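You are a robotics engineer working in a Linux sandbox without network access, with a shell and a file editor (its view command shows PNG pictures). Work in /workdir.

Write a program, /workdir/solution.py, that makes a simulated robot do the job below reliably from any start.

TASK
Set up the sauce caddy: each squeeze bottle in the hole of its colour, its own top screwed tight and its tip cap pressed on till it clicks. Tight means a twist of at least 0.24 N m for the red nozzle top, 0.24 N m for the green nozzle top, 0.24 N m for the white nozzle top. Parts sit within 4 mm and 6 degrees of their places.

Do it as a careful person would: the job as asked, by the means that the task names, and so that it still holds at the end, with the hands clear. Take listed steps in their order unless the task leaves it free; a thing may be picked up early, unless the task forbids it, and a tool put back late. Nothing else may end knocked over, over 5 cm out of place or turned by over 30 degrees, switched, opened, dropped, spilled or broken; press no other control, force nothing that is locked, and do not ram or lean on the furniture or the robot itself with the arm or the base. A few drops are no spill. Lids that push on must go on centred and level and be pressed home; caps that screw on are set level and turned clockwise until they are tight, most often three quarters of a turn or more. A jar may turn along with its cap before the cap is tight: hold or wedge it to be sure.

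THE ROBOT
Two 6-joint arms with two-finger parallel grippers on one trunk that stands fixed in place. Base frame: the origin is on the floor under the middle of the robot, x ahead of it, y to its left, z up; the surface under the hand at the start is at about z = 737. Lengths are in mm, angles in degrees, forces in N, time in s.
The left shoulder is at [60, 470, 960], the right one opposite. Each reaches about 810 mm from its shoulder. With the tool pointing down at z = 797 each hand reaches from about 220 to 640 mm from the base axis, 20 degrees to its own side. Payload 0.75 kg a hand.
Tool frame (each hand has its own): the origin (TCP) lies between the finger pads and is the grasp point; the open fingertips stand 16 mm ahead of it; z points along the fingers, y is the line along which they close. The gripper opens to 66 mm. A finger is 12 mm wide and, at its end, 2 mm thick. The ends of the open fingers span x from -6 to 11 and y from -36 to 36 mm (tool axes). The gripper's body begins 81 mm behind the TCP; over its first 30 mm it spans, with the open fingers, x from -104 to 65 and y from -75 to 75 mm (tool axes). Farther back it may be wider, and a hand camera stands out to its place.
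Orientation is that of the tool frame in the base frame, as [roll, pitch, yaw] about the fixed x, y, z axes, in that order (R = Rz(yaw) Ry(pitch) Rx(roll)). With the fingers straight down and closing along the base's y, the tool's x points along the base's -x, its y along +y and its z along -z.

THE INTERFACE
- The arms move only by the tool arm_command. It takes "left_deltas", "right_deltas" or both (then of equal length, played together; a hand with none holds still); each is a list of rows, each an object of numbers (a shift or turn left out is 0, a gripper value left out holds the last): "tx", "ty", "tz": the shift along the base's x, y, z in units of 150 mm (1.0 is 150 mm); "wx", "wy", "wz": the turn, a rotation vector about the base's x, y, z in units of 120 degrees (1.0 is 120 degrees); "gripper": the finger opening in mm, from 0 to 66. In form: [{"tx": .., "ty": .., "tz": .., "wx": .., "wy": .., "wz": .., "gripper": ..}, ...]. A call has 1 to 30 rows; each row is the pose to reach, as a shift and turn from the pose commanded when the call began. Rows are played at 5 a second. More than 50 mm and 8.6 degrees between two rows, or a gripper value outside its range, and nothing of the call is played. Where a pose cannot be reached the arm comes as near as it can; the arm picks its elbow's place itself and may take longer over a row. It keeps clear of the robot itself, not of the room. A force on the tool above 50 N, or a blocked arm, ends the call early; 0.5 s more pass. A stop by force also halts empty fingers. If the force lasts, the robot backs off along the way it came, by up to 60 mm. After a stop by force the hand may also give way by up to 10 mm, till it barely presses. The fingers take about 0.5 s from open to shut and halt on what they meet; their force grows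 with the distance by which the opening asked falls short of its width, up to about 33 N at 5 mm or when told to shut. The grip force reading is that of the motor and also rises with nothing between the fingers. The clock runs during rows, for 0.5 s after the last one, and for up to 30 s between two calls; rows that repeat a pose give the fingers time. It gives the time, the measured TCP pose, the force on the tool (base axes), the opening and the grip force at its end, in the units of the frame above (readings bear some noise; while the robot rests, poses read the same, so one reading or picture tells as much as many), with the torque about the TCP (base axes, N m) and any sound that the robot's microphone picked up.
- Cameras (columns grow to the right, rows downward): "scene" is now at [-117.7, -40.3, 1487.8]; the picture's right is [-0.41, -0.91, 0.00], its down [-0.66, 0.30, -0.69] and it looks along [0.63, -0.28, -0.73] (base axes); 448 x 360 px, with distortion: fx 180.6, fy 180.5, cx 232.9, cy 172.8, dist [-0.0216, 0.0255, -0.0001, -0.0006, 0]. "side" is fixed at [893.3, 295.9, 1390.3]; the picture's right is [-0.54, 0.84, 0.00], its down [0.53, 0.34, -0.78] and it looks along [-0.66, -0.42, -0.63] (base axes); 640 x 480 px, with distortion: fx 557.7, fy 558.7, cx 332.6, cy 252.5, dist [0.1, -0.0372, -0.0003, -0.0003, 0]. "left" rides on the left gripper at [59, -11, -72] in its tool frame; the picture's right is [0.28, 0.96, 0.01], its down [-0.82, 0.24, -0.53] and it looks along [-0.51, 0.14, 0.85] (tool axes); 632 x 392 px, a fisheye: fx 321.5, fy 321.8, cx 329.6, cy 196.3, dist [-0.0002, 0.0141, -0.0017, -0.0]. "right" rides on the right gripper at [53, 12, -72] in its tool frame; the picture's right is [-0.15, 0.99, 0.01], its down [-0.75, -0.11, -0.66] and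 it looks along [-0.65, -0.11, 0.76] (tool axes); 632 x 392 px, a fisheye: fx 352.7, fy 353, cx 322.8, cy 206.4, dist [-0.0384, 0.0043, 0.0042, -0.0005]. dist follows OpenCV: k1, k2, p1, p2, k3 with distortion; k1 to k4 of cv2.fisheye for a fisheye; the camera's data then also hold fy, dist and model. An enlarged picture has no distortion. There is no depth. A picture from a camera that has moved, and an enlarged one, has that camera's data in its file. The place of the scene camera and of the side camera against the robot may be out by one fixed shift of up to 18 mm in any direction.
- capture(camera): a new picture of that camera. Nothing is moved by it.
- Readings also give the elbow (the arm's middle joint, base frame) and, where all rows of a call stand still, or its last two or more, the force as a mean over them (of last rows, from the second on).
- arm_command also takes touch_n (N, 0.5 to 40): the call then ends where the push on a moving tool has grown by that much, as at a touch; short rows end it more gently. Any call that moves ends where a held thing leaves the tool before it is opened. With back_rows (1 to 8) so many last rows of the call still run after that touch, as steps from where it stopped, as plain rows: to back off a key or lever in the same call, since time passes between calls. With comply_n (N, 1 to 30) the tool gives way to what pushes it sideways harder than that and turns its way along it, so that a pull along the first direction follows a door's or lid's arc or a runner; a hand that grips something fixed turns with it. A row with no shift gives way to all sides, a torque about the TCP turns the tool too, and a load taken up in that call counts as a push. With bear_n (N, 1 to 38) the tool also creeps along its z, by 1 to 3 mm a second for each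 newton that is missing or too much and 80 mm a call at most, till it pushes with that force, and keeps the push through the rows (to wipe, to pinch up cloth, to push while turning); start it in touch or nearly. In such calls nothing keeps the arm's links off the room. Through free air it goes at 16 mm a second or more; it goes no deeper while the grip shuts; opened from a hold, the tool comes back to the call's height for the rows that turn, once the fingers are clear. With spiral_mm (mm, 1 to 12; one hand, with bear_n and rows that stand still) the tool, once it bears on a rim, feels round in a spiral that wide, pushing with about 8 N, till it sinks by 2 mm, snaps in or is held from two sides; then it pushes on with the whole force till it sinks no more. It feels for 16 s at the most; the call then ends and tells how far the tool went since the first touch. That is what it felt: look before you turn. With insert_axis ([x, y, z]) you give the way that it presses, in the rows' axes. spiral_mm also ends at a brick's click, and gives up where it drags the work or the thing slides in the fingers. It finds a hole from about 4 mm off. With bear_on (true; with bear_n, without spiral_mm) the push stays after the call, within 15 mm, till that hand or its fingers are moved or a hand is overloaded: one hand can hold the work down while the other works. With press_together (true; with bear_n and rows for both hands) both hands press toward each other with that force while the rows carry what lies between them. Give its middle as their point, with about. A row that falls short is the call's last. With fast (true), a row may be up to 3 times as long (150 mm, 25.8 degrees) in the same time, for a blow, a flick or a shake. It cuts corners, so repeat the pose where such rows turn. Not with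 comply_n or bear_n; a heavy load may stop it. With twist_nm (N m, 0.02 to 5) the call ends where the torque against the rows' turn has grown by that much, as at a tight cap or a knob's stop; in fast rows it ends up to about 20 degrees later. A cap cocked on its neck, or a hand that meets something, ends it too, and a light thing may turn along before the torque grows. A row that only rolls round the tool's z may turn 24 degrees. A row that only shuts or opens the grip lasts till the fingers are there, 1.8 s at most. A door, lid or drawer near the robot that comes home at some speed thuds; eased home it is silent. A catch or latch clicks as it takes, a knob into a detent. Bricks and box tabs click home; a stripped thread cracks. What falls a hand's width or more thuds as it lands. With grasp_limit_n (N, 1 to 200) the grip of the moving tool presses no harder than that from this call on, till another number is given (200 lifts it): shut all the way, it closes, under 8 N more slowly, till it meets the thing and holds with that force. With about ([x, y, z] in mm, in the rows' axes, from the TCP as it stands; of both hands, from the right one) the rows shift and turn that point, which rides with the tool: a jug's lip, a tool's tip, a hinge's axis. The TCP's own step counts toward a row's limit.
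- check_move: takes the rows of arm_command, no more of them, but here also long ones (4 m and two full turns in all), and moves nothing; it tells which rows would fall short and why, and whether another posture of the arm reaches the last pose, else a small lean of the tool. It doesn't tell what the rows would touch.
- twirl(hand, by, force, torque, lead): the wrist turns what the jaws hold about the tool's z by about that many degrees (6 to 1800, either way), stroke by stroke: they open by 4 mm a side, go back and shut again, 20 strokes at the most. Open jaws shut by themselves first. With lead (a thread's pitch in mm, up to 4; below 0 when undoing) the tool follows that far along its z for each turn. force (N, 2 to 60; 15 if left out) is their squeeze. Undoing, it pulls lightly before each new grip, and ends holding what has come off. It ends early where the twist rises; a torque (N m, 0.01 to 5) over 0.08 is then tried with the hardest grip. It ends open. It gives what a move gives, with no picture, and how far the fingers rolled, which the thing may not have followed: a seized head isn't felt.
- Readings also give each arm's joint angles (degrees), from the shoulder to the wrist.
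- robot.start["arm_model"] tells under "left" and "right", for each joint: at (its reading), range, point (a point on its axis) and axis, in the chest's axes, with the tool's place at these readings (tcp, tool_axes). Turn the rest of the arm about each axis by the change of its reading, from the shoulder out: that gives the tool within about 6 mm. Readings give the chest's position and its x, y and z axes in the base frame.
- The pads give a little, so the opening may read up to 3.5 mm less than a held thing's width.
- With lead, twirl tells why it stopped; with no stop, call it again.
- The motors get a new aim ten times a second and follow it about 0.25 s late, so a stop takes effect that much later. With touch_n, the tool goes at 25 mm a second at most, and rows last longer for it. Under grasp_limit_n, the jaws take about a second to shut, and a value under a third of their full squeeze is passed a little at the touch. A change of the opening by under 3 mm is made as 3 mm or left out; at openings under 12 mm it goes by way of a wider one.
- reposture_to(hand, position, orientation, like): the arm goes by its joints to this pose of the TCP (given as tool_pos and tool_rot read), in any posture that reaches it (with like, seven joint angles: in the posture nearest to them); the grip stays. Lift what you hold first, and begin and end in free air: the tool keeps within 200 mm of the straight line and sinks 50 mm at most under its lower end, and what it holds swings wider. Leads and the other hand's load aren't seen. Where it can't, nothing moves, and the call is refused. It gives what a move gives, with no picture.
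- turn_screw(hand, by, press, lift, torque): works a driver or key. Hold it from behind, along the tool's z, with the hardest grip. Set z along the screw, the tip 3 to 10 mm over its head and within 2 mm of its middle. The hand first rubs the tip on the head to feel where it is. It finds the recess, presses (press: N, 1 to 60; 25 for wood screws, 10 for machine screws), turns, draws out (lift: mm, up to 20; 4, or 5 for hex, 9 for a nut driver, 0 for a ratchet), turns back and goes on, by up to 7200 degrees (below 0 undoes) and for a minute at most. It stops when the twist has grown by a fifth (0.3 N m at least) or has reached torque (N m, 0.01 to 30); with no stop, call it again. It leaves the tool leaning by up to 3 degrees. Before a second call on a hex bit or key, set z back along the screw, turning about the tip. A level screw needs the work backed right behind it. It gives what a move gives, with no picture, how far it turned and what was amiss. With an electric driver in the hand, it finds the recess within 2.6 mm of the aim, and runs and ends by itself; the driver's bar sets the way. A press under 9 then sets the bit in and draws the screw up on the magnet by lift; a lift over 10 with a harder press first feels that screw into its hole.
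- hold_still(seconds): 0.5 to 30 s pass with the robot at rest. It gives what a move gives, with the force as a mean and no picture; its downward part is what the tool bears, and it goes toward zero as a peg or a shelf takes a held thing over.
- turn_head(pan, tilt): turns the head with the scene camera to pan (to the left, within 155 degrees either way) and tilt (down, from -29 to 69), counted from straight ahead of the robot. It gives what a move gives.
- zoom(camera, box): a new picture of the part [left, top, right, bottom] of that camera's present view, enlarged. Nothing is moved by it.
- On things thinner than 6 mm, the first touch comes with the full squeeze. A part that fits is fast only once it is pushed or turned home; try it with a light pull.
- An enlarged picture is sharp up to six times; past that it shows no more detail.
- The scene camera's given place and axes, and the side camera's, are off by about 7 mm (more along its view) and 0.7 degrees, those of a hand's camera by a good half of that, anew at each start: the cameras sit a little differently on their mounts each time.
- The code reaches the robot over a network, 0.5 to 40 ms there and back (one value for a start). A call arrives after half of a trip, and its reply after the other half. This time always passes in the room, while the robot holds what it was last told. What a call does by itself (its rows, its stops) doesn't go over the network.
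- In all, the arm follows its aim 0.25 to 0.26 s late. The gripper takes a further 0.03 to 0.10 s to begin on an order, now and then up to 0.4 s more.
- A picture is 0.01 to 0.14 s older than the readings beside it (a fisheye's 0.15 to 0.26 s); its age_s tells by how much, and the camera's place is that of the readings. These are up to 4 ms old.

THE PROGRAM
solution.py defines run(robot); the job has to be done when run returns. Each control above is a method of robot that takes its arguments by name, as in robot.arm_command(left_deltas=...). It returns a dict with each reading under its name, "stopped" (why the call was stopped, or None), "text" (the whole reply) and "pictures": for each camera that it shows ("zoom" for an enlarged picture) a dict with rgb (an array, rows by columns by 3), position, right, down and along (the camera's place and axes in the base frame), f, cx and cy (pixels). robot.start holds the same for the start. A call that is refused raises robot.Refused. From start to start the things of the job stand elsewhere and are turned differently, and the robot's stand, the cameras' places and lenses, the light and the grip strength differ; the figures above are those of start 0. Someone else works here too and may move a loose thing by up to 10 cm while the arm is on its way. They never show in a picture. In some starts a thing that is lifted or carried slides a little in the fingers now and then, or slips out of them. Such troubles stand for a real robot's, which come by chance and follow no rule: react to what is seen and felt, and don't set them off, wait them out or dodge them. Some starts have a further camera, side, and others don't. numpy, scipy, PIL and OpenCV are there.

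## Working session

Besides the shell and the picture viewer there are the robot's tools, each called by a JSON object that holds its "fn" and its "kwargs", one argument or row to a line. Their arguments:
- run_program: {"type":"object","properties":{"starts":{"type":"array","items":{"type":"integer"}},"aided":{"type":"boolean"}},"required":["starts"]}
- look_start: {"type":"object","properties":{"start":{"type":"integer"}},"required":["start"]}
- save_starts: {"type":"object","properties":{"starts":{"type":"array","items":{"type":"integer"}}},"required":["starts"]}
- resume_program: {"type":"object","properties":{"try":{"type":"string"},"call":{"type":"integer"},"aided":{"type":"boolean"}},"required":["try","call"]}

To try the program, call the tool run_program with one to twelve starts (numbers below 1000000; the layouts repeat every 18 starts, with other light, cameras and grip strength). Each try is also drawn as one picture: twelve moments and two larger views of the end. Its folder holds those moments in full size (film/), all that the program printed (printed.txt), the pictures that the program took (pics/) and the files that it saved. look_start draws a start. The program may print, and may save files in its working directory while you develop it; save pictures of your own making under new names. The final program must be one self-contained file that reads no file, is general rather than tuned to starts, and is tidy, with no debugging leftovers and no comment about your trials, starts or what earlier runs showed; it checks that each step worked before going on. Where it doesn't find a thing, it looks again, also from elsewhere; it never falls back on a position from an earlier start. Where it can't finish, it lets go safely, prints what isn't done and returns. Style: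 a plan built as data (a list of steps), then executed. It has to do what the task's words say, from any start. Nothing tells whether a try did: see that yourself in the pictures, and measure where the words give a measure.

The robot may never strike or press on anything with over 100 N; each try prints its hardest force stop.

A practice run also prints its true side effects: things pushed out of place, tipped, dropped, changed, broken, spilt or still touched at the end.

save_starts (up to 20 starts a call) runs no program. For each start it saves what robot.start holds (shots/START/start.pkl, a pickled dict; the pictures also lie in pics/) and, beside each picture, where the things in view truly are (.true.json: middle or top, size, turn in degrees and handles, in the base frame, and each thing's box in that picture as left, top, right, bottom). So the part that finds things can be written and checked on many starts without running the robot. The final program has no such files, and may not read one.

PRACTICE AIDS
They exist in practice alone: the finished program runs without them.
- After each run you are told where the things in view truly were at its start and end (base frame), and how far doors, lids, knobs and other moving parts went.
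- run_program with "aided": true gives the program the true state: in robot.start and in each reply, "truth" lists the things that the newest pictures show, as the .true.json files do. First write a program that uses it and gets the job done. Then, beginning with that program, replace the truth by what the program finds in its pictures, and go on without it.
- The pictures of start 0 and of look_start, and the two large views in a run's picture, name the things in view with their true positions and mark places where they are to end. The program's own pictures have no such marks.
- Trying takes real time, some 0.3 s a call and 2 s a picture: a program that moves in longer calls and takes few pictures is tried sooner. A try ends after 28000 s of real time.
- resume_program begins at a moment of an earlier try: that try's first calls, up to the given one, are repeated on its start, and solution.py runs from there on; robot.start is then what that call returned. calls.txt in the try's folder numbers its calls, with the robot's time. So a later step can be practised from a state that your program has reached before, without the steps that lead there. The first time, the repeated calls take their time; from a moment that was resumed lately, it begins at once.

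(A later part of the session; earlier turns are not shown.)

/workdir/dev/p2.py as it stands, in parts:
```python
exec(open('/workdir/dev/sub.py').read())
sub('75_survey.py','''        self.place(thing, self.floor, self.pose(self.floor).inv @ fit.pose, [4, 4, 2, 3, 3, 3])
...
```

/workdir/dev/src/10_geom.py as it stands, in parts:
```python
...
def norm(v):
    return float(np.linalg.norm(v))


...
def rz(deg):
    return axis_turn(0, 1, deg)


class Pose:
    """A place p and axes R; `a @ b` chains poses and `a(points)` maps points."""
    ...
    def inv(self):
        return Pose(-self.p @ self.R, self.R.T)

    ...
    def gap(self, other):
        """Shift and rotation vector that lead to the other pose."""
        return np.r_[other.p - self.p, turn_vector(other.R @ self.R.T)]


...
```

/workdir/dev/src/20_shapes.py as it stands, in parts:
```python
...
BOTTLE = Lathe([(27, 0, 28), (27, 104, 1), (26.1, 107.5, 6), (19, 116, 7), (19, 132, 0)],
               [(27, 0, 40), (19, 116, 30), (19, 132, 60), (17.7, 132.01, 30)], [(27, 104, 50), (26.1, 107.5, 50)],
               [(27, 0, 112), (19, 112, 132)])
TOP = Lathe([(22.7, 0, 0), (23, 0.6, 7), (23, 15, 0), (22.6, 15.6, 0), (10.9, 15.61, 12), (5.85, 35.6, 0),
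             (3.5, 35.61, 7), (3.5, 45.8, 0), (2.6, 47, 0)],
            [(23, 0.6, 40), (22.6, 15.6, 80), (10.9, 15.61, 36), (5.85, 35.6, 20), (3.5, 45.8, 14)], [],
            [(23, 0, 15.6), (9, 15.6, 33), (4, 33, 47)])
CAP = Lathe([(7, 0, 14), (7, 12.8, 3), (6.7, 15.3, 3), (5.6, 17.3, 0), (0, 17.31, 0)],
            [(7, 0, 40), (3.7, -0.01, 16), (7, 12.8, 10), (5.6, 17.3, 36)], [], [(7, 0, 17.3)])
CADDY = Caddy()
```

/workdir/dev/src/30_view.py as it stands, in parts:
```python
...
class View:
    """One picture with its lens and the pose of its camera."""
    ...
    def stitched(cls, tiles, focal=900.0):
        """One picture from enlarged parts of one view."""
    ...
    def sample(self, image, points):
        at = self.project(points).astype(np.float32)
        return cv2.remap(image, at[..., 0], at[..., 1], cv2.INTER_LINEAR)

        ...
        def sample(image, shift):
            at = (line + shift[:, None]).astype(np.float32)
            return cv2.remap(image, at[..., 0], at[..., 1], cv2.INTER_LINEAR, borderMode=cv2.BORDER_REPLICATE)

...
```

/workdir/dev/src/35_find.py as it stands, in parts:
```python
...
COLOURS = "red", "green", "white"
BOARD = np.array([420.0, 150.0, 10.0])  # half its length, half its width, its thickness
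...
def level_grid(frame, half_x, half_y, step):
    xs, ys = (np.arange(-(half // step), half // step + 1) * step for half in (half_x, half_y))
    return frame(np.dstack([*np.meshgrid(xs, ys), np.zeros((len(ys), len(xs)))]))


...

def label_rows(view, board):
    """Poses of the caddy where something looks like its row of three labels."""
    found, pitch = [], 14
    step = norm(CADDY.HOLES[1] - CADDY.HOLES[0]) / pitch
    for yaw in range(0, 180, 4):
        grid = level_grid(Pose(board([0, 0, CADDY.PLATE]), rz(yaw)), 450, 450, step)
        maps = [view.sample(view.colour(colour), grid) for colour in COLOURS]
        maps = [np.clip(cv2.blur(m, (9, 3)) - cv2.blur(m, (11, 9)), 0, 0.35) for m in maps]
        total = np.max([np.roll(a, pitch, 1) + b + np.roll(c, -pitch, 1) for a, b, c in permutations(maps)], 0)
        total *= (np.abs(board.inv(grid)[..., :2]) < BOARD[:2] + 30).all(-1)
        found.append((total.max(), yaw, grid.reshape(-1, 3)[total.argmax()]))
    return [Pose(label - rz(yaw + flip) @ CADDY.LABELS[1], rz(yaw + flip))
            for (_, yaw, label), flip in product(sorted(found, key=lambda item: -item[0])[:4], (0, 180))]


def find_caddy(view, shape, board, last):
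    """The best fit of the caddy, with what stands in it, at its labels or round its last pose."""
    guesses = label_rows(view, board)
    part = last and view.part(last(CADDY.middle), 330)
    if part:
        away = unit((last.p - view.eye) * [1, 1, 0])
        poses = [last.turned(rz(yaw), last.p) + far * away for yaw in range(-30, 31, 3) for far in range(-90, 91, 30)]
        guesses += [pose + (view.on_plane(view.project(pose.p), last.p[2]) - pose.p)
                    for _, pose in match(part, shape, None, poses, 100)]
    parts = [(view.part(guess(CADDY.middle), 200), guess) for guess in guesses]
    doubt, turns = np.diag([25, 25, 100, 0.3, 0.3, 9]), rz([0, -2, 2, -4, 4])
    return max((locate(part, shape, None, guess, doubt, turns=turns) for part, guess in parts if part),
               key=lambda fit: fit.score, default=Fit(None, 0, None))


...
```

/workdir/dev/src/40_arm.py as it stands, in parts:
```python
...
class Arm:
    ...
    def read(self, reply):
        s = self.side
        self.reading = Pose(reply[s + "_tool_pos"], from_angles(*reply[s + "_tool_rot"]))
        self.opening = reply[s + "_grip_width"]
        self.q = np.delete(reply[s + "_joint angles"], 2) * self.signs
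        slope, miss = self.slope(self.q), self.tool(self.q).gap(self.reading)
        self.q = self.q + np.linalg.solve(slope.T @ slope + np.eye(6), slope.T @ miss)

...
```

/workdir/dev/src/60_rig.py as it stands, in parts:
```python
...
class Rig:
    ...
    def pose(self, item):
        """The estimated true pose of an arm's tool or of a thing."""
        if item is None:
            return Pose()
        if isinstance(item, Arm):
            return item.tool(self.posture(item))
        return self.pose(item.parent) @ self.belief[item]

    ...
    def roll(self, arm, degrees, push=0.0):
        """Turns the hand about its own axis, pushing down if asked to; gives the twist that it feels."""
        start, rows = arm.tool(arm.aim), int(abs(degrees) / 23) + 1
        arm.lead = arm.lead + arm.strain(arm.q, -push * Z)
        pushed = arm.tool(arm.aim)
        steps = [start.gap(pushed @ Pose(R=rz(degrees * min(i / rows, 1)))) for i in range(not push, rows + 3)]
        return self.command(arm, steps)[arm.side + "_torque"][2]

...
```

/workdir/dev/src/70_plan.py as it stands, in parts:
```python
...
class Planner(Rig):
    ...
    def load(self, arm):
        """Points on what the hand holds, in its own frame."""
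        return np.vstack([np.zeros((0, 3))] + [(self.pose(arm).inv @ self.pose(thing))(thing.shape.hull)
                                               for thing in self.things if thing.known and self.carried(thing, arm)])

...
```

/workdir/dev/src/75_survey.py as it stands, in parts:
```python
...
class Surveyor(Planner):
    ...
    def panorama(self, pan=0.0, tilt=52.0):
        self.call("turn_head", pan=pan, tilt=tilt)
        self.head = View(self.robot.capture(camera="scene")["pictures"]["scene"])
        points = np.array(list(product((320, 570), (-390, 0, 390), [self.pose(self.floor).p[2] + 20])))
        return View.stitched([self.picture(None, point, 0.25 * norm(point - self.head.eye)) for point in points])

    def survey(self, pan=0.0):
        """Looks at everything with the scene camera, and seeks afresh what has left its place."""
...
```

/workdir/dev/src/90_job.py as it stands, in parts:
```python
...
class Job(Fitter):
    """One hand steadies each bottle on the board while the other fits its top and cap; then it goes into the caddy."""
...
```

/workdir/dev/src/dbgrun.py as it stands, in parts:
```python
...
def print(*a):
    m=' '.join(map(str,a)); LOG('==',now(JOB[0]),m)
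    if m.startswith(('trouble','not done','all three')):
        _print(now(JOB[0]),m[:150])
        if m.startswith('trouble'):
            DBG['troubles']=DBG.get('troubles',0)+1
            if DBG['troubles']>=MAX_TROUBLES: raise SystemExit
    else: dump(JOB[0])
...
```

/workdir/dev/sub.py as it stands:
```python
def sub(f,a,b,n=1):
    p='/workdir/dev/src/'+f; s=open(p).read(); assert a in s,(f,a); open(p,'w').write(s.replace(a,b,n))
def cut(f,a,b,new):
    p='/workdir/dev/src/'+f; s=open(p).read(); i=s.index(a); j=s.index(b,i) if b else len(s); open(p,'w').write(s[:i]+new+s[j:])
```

View /workdir/dev/m.png

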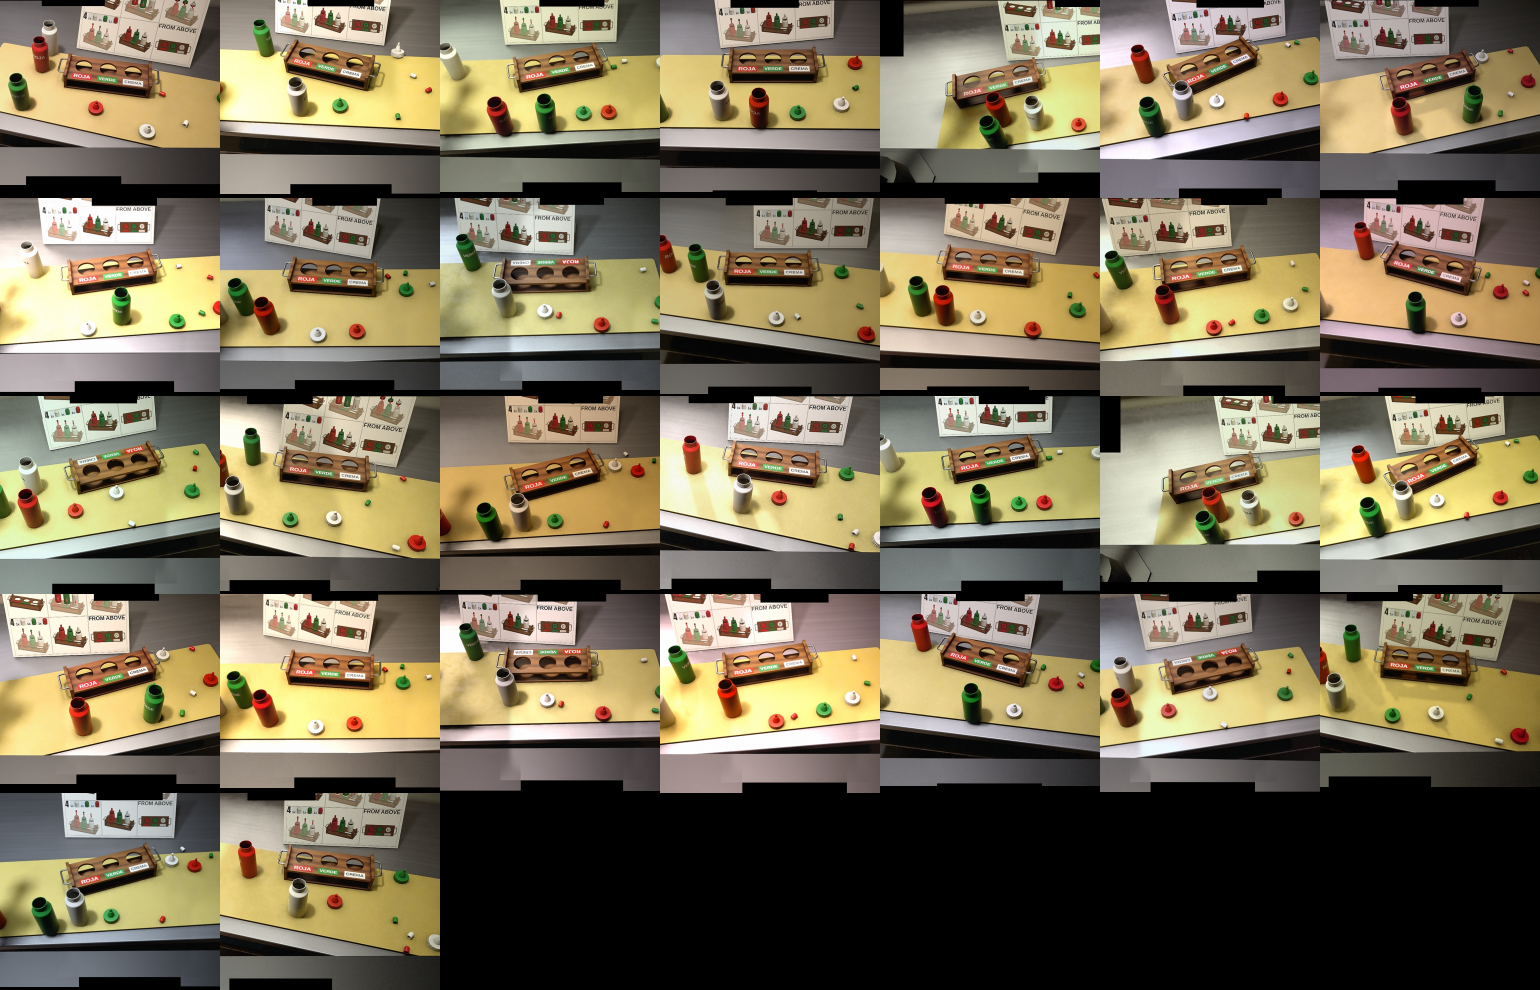

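```bash
cd /workdir && cat > /tmp/e.py <<'E'
exec(open('/workdir/dev/sub.py').read())
cut('35_find.py','def label_rows(','def find_caddy(','''def label_rows(view, board):
    """Poses of the caddy where something looks like its row of three labels."""
    found, poses, pitch = [], [], 14
    light, step = np.log(view.rgb + np.float32(6)), norm(CADDY.HOLES[1] - CADDY.HOLES[0]) / pitch
    for yaw in range(0, 180, 3):
        grid = level_grid(Pose(board([0, 0, CADDY.PLATE]), rz(yaw)), 450, 450, step)
        r, g, b = cv2.split(view.sample(light, grid))
        maps = [np.tanh(2 * (cv2.blur(m, (9, 3)) - cv2.blur(m, (13, 7)))) for m in ((r - g) / 2, g - r, b)]
        total = np.max([np.roll(a, pitch, 1) + b + np.roll(c, -pitch, 1) for a, b, c in permutations(maps)], 0)
        total *= (np.abs(board.inv(grid)[..., :2]) < BOARD[:2] + 30).all(-1)
        found.append((total.max(), yaw, grid.reshape(-1, 3)[total.argmax()]))
    for _ in range(4):
        _, yaw, label = max(found, key=lambda item: item[0])
        found = [item for item in found if norm(item[2] - label) > 20 or abs(item[1] - yaw) > 7]
        poses += [Pose(label - R @ CADDY.LABELS[1], R) for R in rz([yaw, yaw + 180])]
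    return poses


''')
E
python3 /tmp/e.py; cat > dev/t8.py <<'E'
"""t8.py K [cast]: first survey on the stored panoramas (every 2nd from K)"""
import sys,os,glob,pickle,time
for _f in sorted(glob.glob('/workdir/dev/src/[1-9][0-9]_*.py')): exec(compile(open(_f).read(),_f,'exec'))
P=pickle.load(open('/workdir/dev/pans.pkl','rb')); cast=float(sys.argv[2]) if len(sys.argv)>2 else 0
NAMES={BOTTLE:'%s squeeze bottle',TOP:'%s nozzle top',CAP:'%s tip cap'}
for S,p in sorted(P.items())[int(sys.argv[1])::2] if not os.environ.get('S') else [(int(s),P[int(s)]) for s in os.environ['S'].split()]:
    gain=np.exp(np.random.default_rng(S).choice([-1,1],3)*cast*[1,0,1][0]*np.array([1,0,1]))
    def dec(t): return dict(t,rgb=np.clip(cv2.imdecode(t['rgb'],1)[...,::-1]*gain,0,255).astype(np.uint8))
    class R:
        start=dict(p['start'],pictures={k:dec(t) for k,t in p['start']['pictures'].items()})
    job=Job(R()); [a.read(dict(p['start'],**p['turn'].get('state',{}))) for a in job.arms]; tiles=[View(dec(t)) for t in p['tiles']]; job.head.pose=tiles[0].pose
    job.panorama=lambda *a: View.stitched(tiles); M={}; _s=job.seek
    def seek(v,t,l): M[t]=_s(v,t,l); return M[t]
    job.seek=seek; t0=time.process_time(); job.survey(); E={}
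    for t in job.things:
        T=p['truth'].get('wooden sauce caddy' if t is job.caddy else NAMES[t.shape]%t.colour)
        if T and t.known: E[t]=job.pose(t)([0,0,33] if t is job.caddy else t.shape.middle)-T['centre']
    m=np.median(list(E.values()),0); v=job.panorama(); rank=[i for i,g in enumerate(label_rows(v,job.board)) if job.caddy.known and norm(g.gap(job.pose(job.caddy)))<25][:1]
    print('%2d'%S,'%2.0fs'%(time.process_time()-t0),rank,' '.join('%2d%s'%(100*M[t],'?' if not t.known else '!' if t in E and norm(E[t]-m)>14 else ' ') for t in job.things),'' if tuple(job.holes)==COLOURS else job.holes.keys(),flush=True)
E
export OMP_NUM_THREADS=1 OPENBLAS_NUM_THREADS=1; (python3 dev/t8.py 0 > /tmp/o0 & python3 dev/t8.py 1 > /tmp/o1; wait); sort -n /tmp/o0 /tmp/o1
```

```text
 0 26s [1] 83  69  32  67! 75  74  56  59  66  50  
 1 23s [1] 84  74  75  63  73  75  41  57  78  56  
 2 22s [1] 81  71  71  61  74  73  52  64  57  41  
 3 22s [1] 81  73  58  67  79  77  66  61  66  53  
 4 23s [] 82  58  52  55  69  70  47  74  65  44  
 5 23s [1] 79  76  64  65  74  81  38  66  63  48  
 6 22s [1] 80  68  68  60  75  10? 44  66  79  51  
 7 35s [] 53! 73  48  46  67  71  11? 60  62  50! dict_keys(['green', 'white', 'red'])
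 8 21s [1] 84  65  79  66  72  80  45  74  75  39  
 9 26s []  0? 78  77  62  67  67  26  57  53  38  dict_keys([])
10 21s [1] 80  75  66  65  73  80  57  59  62  39  
11 26s [3] 81  69  38  63  75  78  64  69  78  44  
12 22s [1] 82  72  69  60  74  74  59  66  73  37  
13 23s [5] 77  74  52  63  74  73  59  64  59  56  
14 23s [0] 80  57  75  61  78  77  52  79  72  49  
15 23s [1] 84  67  74  64  72  76  58  76  79  53  
16 36s [1] 84  68  47  62  77  80  35  57  79  22  
17 22s [7] 81  77  57! 62  72  73  51  70  76  46  
20 23s [1] 84  67  70  65  77  73  52  64  54  43  
22 29s [] 83  51  49  57  70  71  43  63  61  43  
23 23s [1] 78  75  68  61  74  77  60  70  64  55  
24 25s [1] 83  65  67  63  77  12? 47  60  63  64  
26 23s [1] 78  68  50  60  69  79  48  70  74  45  
27 24s []  0? 79  70  67  69  72  37  64  62  44  dict_keys([])
30 24s [5] 55! 69  68  59  68  75  60  51  57  52! dict_keys(['green', 'white', 'red'])
31 24s [1] 81  73  70  67  76  75  52  72  64  57  
32 23s []  0? 63  64  53  73  74  48  74  75  40  dict_keys([])
33 22s [1] 83  73  79  60  70  77  63  72  79  44  
34 24s [1] 80  72  71  62  77  74  49  54  77  28  
35 22s [1] 85  77  77  62  78  78  62  71  77  56  
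```

```bash
cd /workdir; export OMP_NUM_THREADS=1 OPENBLAS_NUM_THREADS=1; (python3 dev/t8.py 0 0.12 > /tmp/o2 & python3 dev/t8.py 1 0.12 > /tmp/o3; wait); sort -n /tmp/o2 /tmp/o3 | grep '[?!(]\|\[[2-9]'
```

```text
 0 28s [3] 83  69  27  68  72  75  52  52  66  48  
 4 29s []  0? 59  45  58  68  71  47  66  68  41  dict_keys([])
 6 31s [1] 78  68  69  60  76  10? 31  66  76  34  
 7 39s [] 54! 73  41  42  62  71  16? 59  75  49! dict_keys(['green', 'white', 'red'])
 9 31s []  0? 76  78  61  67  64  12? 61  45  30! dict_keys([])
11 27s [3] 80  68  47  64  75  77  44  73  77  51  
13 30s [3] 77  73  44  59  68  72  55  54  56  45  
17 26s [1] 79  78  41! 61  74  75  61  70  78  58  
22 29s [5] 83  58  42  57  69  71  40  60  65  38  
24 25s [1] 82  60  69  64  78  11? 44  63  64  57  
26 34s [1] 79  67  39  59  65  80  33! 67  72  46  
27 22s []  0? 78  79  66  70  70  48  63  58  41  dict_keys([])
32 26s []  0? 63  52  53  72  75  37  71  68  33  dict_keys([])
```

```bash
cd /workdir && ls dev dev/src && wc -l dev/src/*.py
```

```text
dev:
a1.py
a10.py
a2.py
a3.py
a4.py
a5.py
a6.py
a7.py
a8.py
a9.py
armdata.pkl
build.sh
c1.py
c2.py
c3.py
c4.py
c5.py
cad0.py
ck.py
e1.py
e10.py
e11.py
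e12.py
e13.py
e14.py
e15.py
e16.py
e17.py
e2.py
e3.py
e4.py
e5.py
e6.py
e7.py
e8.py
e9.py
f1.py
fing.py
fing2.py
fing3.py
geo.py
h_map.py
lay.py
lay2.py
lg.sh
m.png
m2.png
mock.py
mock_a.txt
mock_b.txt
mockall.sh
mont.py
mounts.py
o_0_scene.png
o_0_side.png
o_10_scene.png
o_10_side.png
off.py
p1.py
p2.py
pan.py
pans.pkl
pnp.py
replay.py
s1.py
s2.py
s3.py
sag.pkl
scene0.png
scene1.png
side0.png
side1.png
src
src_029
src_032
sub.py
t1.py
t2.py
t3.py
t4.py
t5.py
t6.py
t7.py
t8.py
t_stand.py
t_stand2.py
util.py
xlib.py

dev/src:
10_geom.py
20_shapes.py
30_view.py
35_find.py
40_arm.py
50_belief.py
60_rig.py
70_plan.py
75_survey.py
80_hand.py
85_fit.py
90_job.py
base0.py
dbg.py
dbgrun.py
vis0.py
   112 dev/src/10_geom.py
   187 dev/src/20_shapes.py
   245 dev/src/30_view.py
   131 dev/src/35_find.py
   107 dev/src/40_arm.py
    88 dev/src/50_belief.py
   279 dev/src/60_rig.py
   175 dev/src/70_plan.py
   248 dev/src/75_survey.py
   287 dev/src/80_hand.py
   196 dev/src/85_fit.py
   232 dev/src/90_job.py
   107 dev/src/base0.py
    66 dev/src/dbg.py
    85 dev/src/dbgrun.py
    69 dev/src/vis0.py
  2614 total
```

```bash
cd /workdir && cat dev/src/35_find.py && diff dev/src/35_find.py dev/src_032/35_find.py
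```

```text
# ---------------------------------------------------------------- finding things that may lie anywhere

COLOURS = "red", "green", "white"
BOARD = np.array([420.0, 150.0, 10.0])  # half its length, half its width, its thickness
RESTS = {BOTTLE: ([0], [90]), TOP: ([0], [123]), CAP: ([90], [0, 180])}  # usual and rare leans of the axis


def underside(shape, pose):
    """The height of the lowest point of a turned part."""
    return float((pose.p[2] + shape.h * pose.axis[2] - shape.r * norm(pose.axis[:2])).min())


def resting(shape, R, point):
    """The pose of a part that lies with given axes on a point."""
    pose = Pose(point - R @ shape.middle, R)
    return pose + (point[2] - underside(shape, pose)) * Z


def settled(shape, axis):
    """The axes of a part that has come to rest with its axis near a direction."""
    lean = min(sum(RESTS[shape], []), key=lambda lean: abs(lean - angle(axis, Z)))
    return rz(heading(axis)) @ ry(lean)


def level_grid(frame, half_x, half_y, step):
    xs, ys = (np.arange(-(half // step), half // step + 1) * step for half in (half_x, half_y))
    return frame(np.dstack([*np.meshgrid(xs, ys), np.zeros((len(ys), len(xs)))]))


def support(board, point):
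    """The point below on the board, or beside it on the table."""
    local = board.inv(point)
    return board([local[0], local[1], 0 if (np.abs(local[:2]) < BOARD[:2]).all() else -BOARD[2]])


def find_board(view, height):
    """The middle of the board's face, with y toward the far side, or None."""
    found, step = [], 4
    light = np.log(cv2.blur(view.rgb.astype(np.float32), (3, 3)) + 20)
    yellow = np.clip(light[..., 1] - light[..., 2], 0, 0.4)
    length, width = (2 * BOARD[:2] / step).astype(int)
    for yaw in range(-130, -49):
        grid = level_grid(Pose([440, 0, height], rz(yaw)), 720, 400, step)
        flat = view.sample(yellow, grid)
        inner, outer = (cv2.boxFilter(flat, -1, (length + rim, width + rim), normalize=False) for rim in (0, 10))
        core = cv2.boxFilter(flat, -1, (length - 10, width - 10), normalize=False)
        total = ((inner - core) - (outer - inner)) / (10 * (length + width))
        found.append((total.max(), Pose(grid.reshape(-1, 3)[total.argmax()], rz(yaw))))
    contrast, board = max(found, key=lambda item: item[0])
    return board if contrast > 0.05 else None


def label_colours(view, pose):
    """The colours of the caddy's labels, in the order of its holes."""
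    shares = [{colour: view.sample(view.colour(colour), level_grid(pose @ Pose(label), 28, 9, 3)).mean()
               for colour in COLOURS} for label in CADDY.LABELS]
    return max(permutations(COLOURS), key=lambda order: sum(share[colour] for share, colour in zip(shares, order)))


def label_rows(view, board):
    """Poses of the caddy where something looks like its row of three labels."""
    found, poses, pitch = [], [], 14
    light, step = np.log(view.rgb + np.float32(6)), norm(CADDY.HOLES[1] - CADDY.HOLES[0]) / pitch
    for yaw in range(0, 180, 3):
        grid = level_grid(Pose(board([0, 0, CADDY.PLATE]), rz(yaw)), 450, 450, step)
        r, g, b = cv2.split(view.sample(light, grid))
        maps = [np.tanh(2 * (cv2.blur(m, (9, 3)) - cv2.blur(m, (13, 7)))) for m in ((r - g) / 2, g - r, b)]
        total = np.max([np.roll(a, pitch, 1) + b + np.roll(c, -pitch, 1) for a, b, c in permutations(maps)], 0)
        total *= (np.abs(board.inv(grid)[..., :2]) < BOARD[:2] + 30).all(-1)
        found.append((total.max(), yaw, grid.reshape(-1, 3)[total.argmax()]))
    for _ in range(4):
        _, yaw, label = max(found, key=lambda item: item[0])
        found = [item for item in found if norm(item[2] - label) > 20 or abs(item[1] - yaw) > 7]
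        poses += [Pose(label - R @ CADDY.LABELS[1], R) for R in rz([yaw, yaw + 180])]
    return poses


def find_caddy(view, shape, board, last):
    """The best fit of the caddy, with what stands in it, at its labels or round its last pose."""
    guesses = label_rows(view, board)
    part = last and view.part(last(CADDY.middle), 330)
    if part:
        away = unit((last.p - view.eye) * [1, 1, 0])
        poses = [last.turned(rz(yaw), last.p) + far * away for yaw in range(-30, 31, 3) for far in range(-90, 91, 30)]
        guesses += [pose + (view.on_plane(view.project(pose.p), last.p[2]) - pose.p)
                    for _, pose in match(part, shape, None, poses, 100)]
    parts = [(view.part(guess(CADDY.middle), 200), guess) for guess in guesses]
    doubt, turns = np.diag([25, 25, 100, 0.3, 0.3, 9]), rz([0, -2, 2, -4, 4])
    return max((locate(part, shape, None, guess, doubt, turns=turns) for part, guess in parts if part),
               key=lambda fit: fit.score, default=Fit(None, 0, None))


def find_part(view, shape, colour, leans, board, others):
    """Tries a part all over the board and round it; gives the best (merit, fit)."""
    step, found, results, bottle = 56, [], [], shape.height == BOTTLE.height
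    turns = [rz(yaw) @ ry(lean) for lean in leans for yaw in range(0, 360, 20 if lean % 180 else 360)]
    tint = view.colour(colour).copy()
    if colour == "white":  # a white bottle takes on the colour of the board below it
        tint = 1 - view.colour("red") - view.colour("green") if bottle else tint * view.rgb.min(2) / 200
    for other, pose in others:
        tint[view.outline(pose(other.hull))] = 0
    view.cache["tint"] = tint

    def likeliness(part, pose):
        inside = part.outline(pose(shape.hull))
        size = 2 * int(0.6 * shape.radius * part.scale(pose.p)) + 3
        outside = (cv2.dilate(np.uint8(inside), np.ones((size, size))) > 0) & ~inside
        if not inside.any() or not outside.any():
            return 0.0
        own = part.cache["tint"][inside].mean() + 1e-3
        contrast = 1 if bottle else max(0, 1 - part.cache["tint"][outside].mean() / own)
        beyond = max(0, board.inv(pose(shape.middle))[1] - BOARD[1] - 20)
        return min(1, 1.5 * own) * contrast / (1 + (beyond / 30) ** 2)

    for cell in level_grid(board, BOARD[0] + 90, BOARD[1] + 75, step).reshape(-1, 3):
        guesses = [resting(shape, R, support(board, cell)) for R in turns]
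        part = view.part(guesses[0](shape.middle), shape.size / 2 + 0.7 * step)
        if part and part.cache["tint"].max() > 0.3:
            found += [(score * likeliness(part, pose), pose)
                      for score, pose in match(part, shape, colour, guesses, 0.6 * step, others, keep=6)]
    for _, pose in sorted(found, key=lambda item: -item[0]):
        middle, rise = view.project(pose(shape.middle)), pose(shape.middle)[2] - underside(shape, pose)
        foot = support(board, view.on_plane(middle, board.p[2] + rise))
        pose = resting(shape, pose.R, support(board, view.on_plane(middle, foot[2] + rise)))
        part = view.part(pose(shape.middle), shape.size / 2 + 20)
        if len(results) < 6 and part and all(norm(pose.p - fit.pose.p) > 8 for _, fit in results):
            fit = locate(part, shape, colour, pose, np.diag([9, 9, 9, 16, 16, 36]), others)
            results.append((fit.score * likeliness(part, fit.pose), fit))
    return max(results, key=lambda item: item[0], default=(0, None))
62,66c62,66
< def label_rows(view, board):
<     """Poses of the caddy where something looks like its row of three labels."""
<     found, poses, pitch = [], [], 14
<     light, step = np.log(view.rgb + np.float32(6)), norm(CADDY.HOLES[1] - CADDY.HOLES[0]) / pitch
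<     for yaw in range(0, 180, 3):
---
> def find_caddy(view, board):
>     """Looks for a row of three labels and fits the caddy there."""
>     found, pitch = [], 14
>     step = norm(CADDY.HOLES[1] - CADDY.HOLES[0]) / pitch
>     for yaw in range(0, 180, 4):
68,69c68,69
<         r, g, b = cv2.split(view.sample(light, grid))
<         maps = [np.tanh(2 * (cv2.blur(m, (9, 3)) - cv2.blur(m, (13, 7)))) for m in ((r - g) / 2, g - r, b)]
---
>         maps = [view.sample(view.colour(colour), grid) for colour in COLOURS]
>         maps = [np.clip(cv2.blur(m, (9, 3)) - cv2.blur(m, (11, 9)), 0, 0.35) for m in maps]
73,92c73,80
<     for _ in range(4):
<         _, yaw, label = max(found, key=lambda item: item[0])
<         found = [item for item in found if norm(item[2] - label) > 20 or abs(item[1] - yaw) > 7]
<         poses += [Pose(label - R @ CADDY.LABELS[1], R) for R in rz([yaw, yaw + 180])]
<     return poses
< 
< 
< def find_caddy(view, shape, board, last):
<     """The best fit of the caddy, with what stands in it, at its labels or round its last pose."""
<     guesses = label_rows(view, board)
<     part = last and view.part(last(CADDY.middle), 330)
<     if part:
<         away = unit((last.p - view.eye) * [1, 1, 0])
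<         poses = [last.turned(rz(yaw), last.p) + far * away for yaw in range(-30, 31, 3) for far in range(-90, 91, 30)]
<         guesses += [pose + (view.on_plane(view.project(pose.p), last.p[2]) - pose.p)
<                     for _, pose in match(part, shape, None, poses, 100)]
<     parts = [(view.part(guess(CADDY.middle), 200), guess) for guess in guesses]
<     doubt, turns = np.diag([25, 25, 100, 0.3, 0.3, 9]), rz([0, -2, 2, -4, 4])
<     return max((locate(part, shape, None, guess, doubt, turns=turns) for part, guess in parts if part),
<                key=lambda fit: fit.score, default=Fit(None, 0, None))
---
>     fits = []
>     for (_, yaw, label), flip in product(sorted(found, key=lambda item: -item[0])[:4], (0, 180)):
>         guess = Pose(label - rz(yaw + flip) @ CADDY.LABELS[1], rz(yaw + flip))
>         part = view.part(guess(CADDY.middle), 200)
>         if part:
>             fits.append(locate(part, CADDY, None, guess, np.diag([25, 25, 100, 0.3, 0.3, 9]),
>                                turns=[rz(a) for a in (0, -2, 2, -4, 4)]))
>     return max(fits, key=lambda fit: fit.score, default=None)
97c85
<     step, found, results, bottle = 56, [], [], shape.height == BOTTLE.height
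---
>     step, found, results = 56, [], []
101c89
<         tint = 1 - view.colour("red") - view.colour("green") if bottle else tint * view.rgb.min(2) / 200
---
>         tint = 1 - view.colour("red") - view.colour("green") if shape is BOTTLE else tint * view.rgb.min(2) / 200
113c101
<         contrast = 1 if bottle else max(0, 1 - part.cache["tint"][outside].mean() / own)
---
>         contrast = 1 if shape is BOTTLE else max(0, 1 - part.cache["tint"][outside].mean() / own)
```

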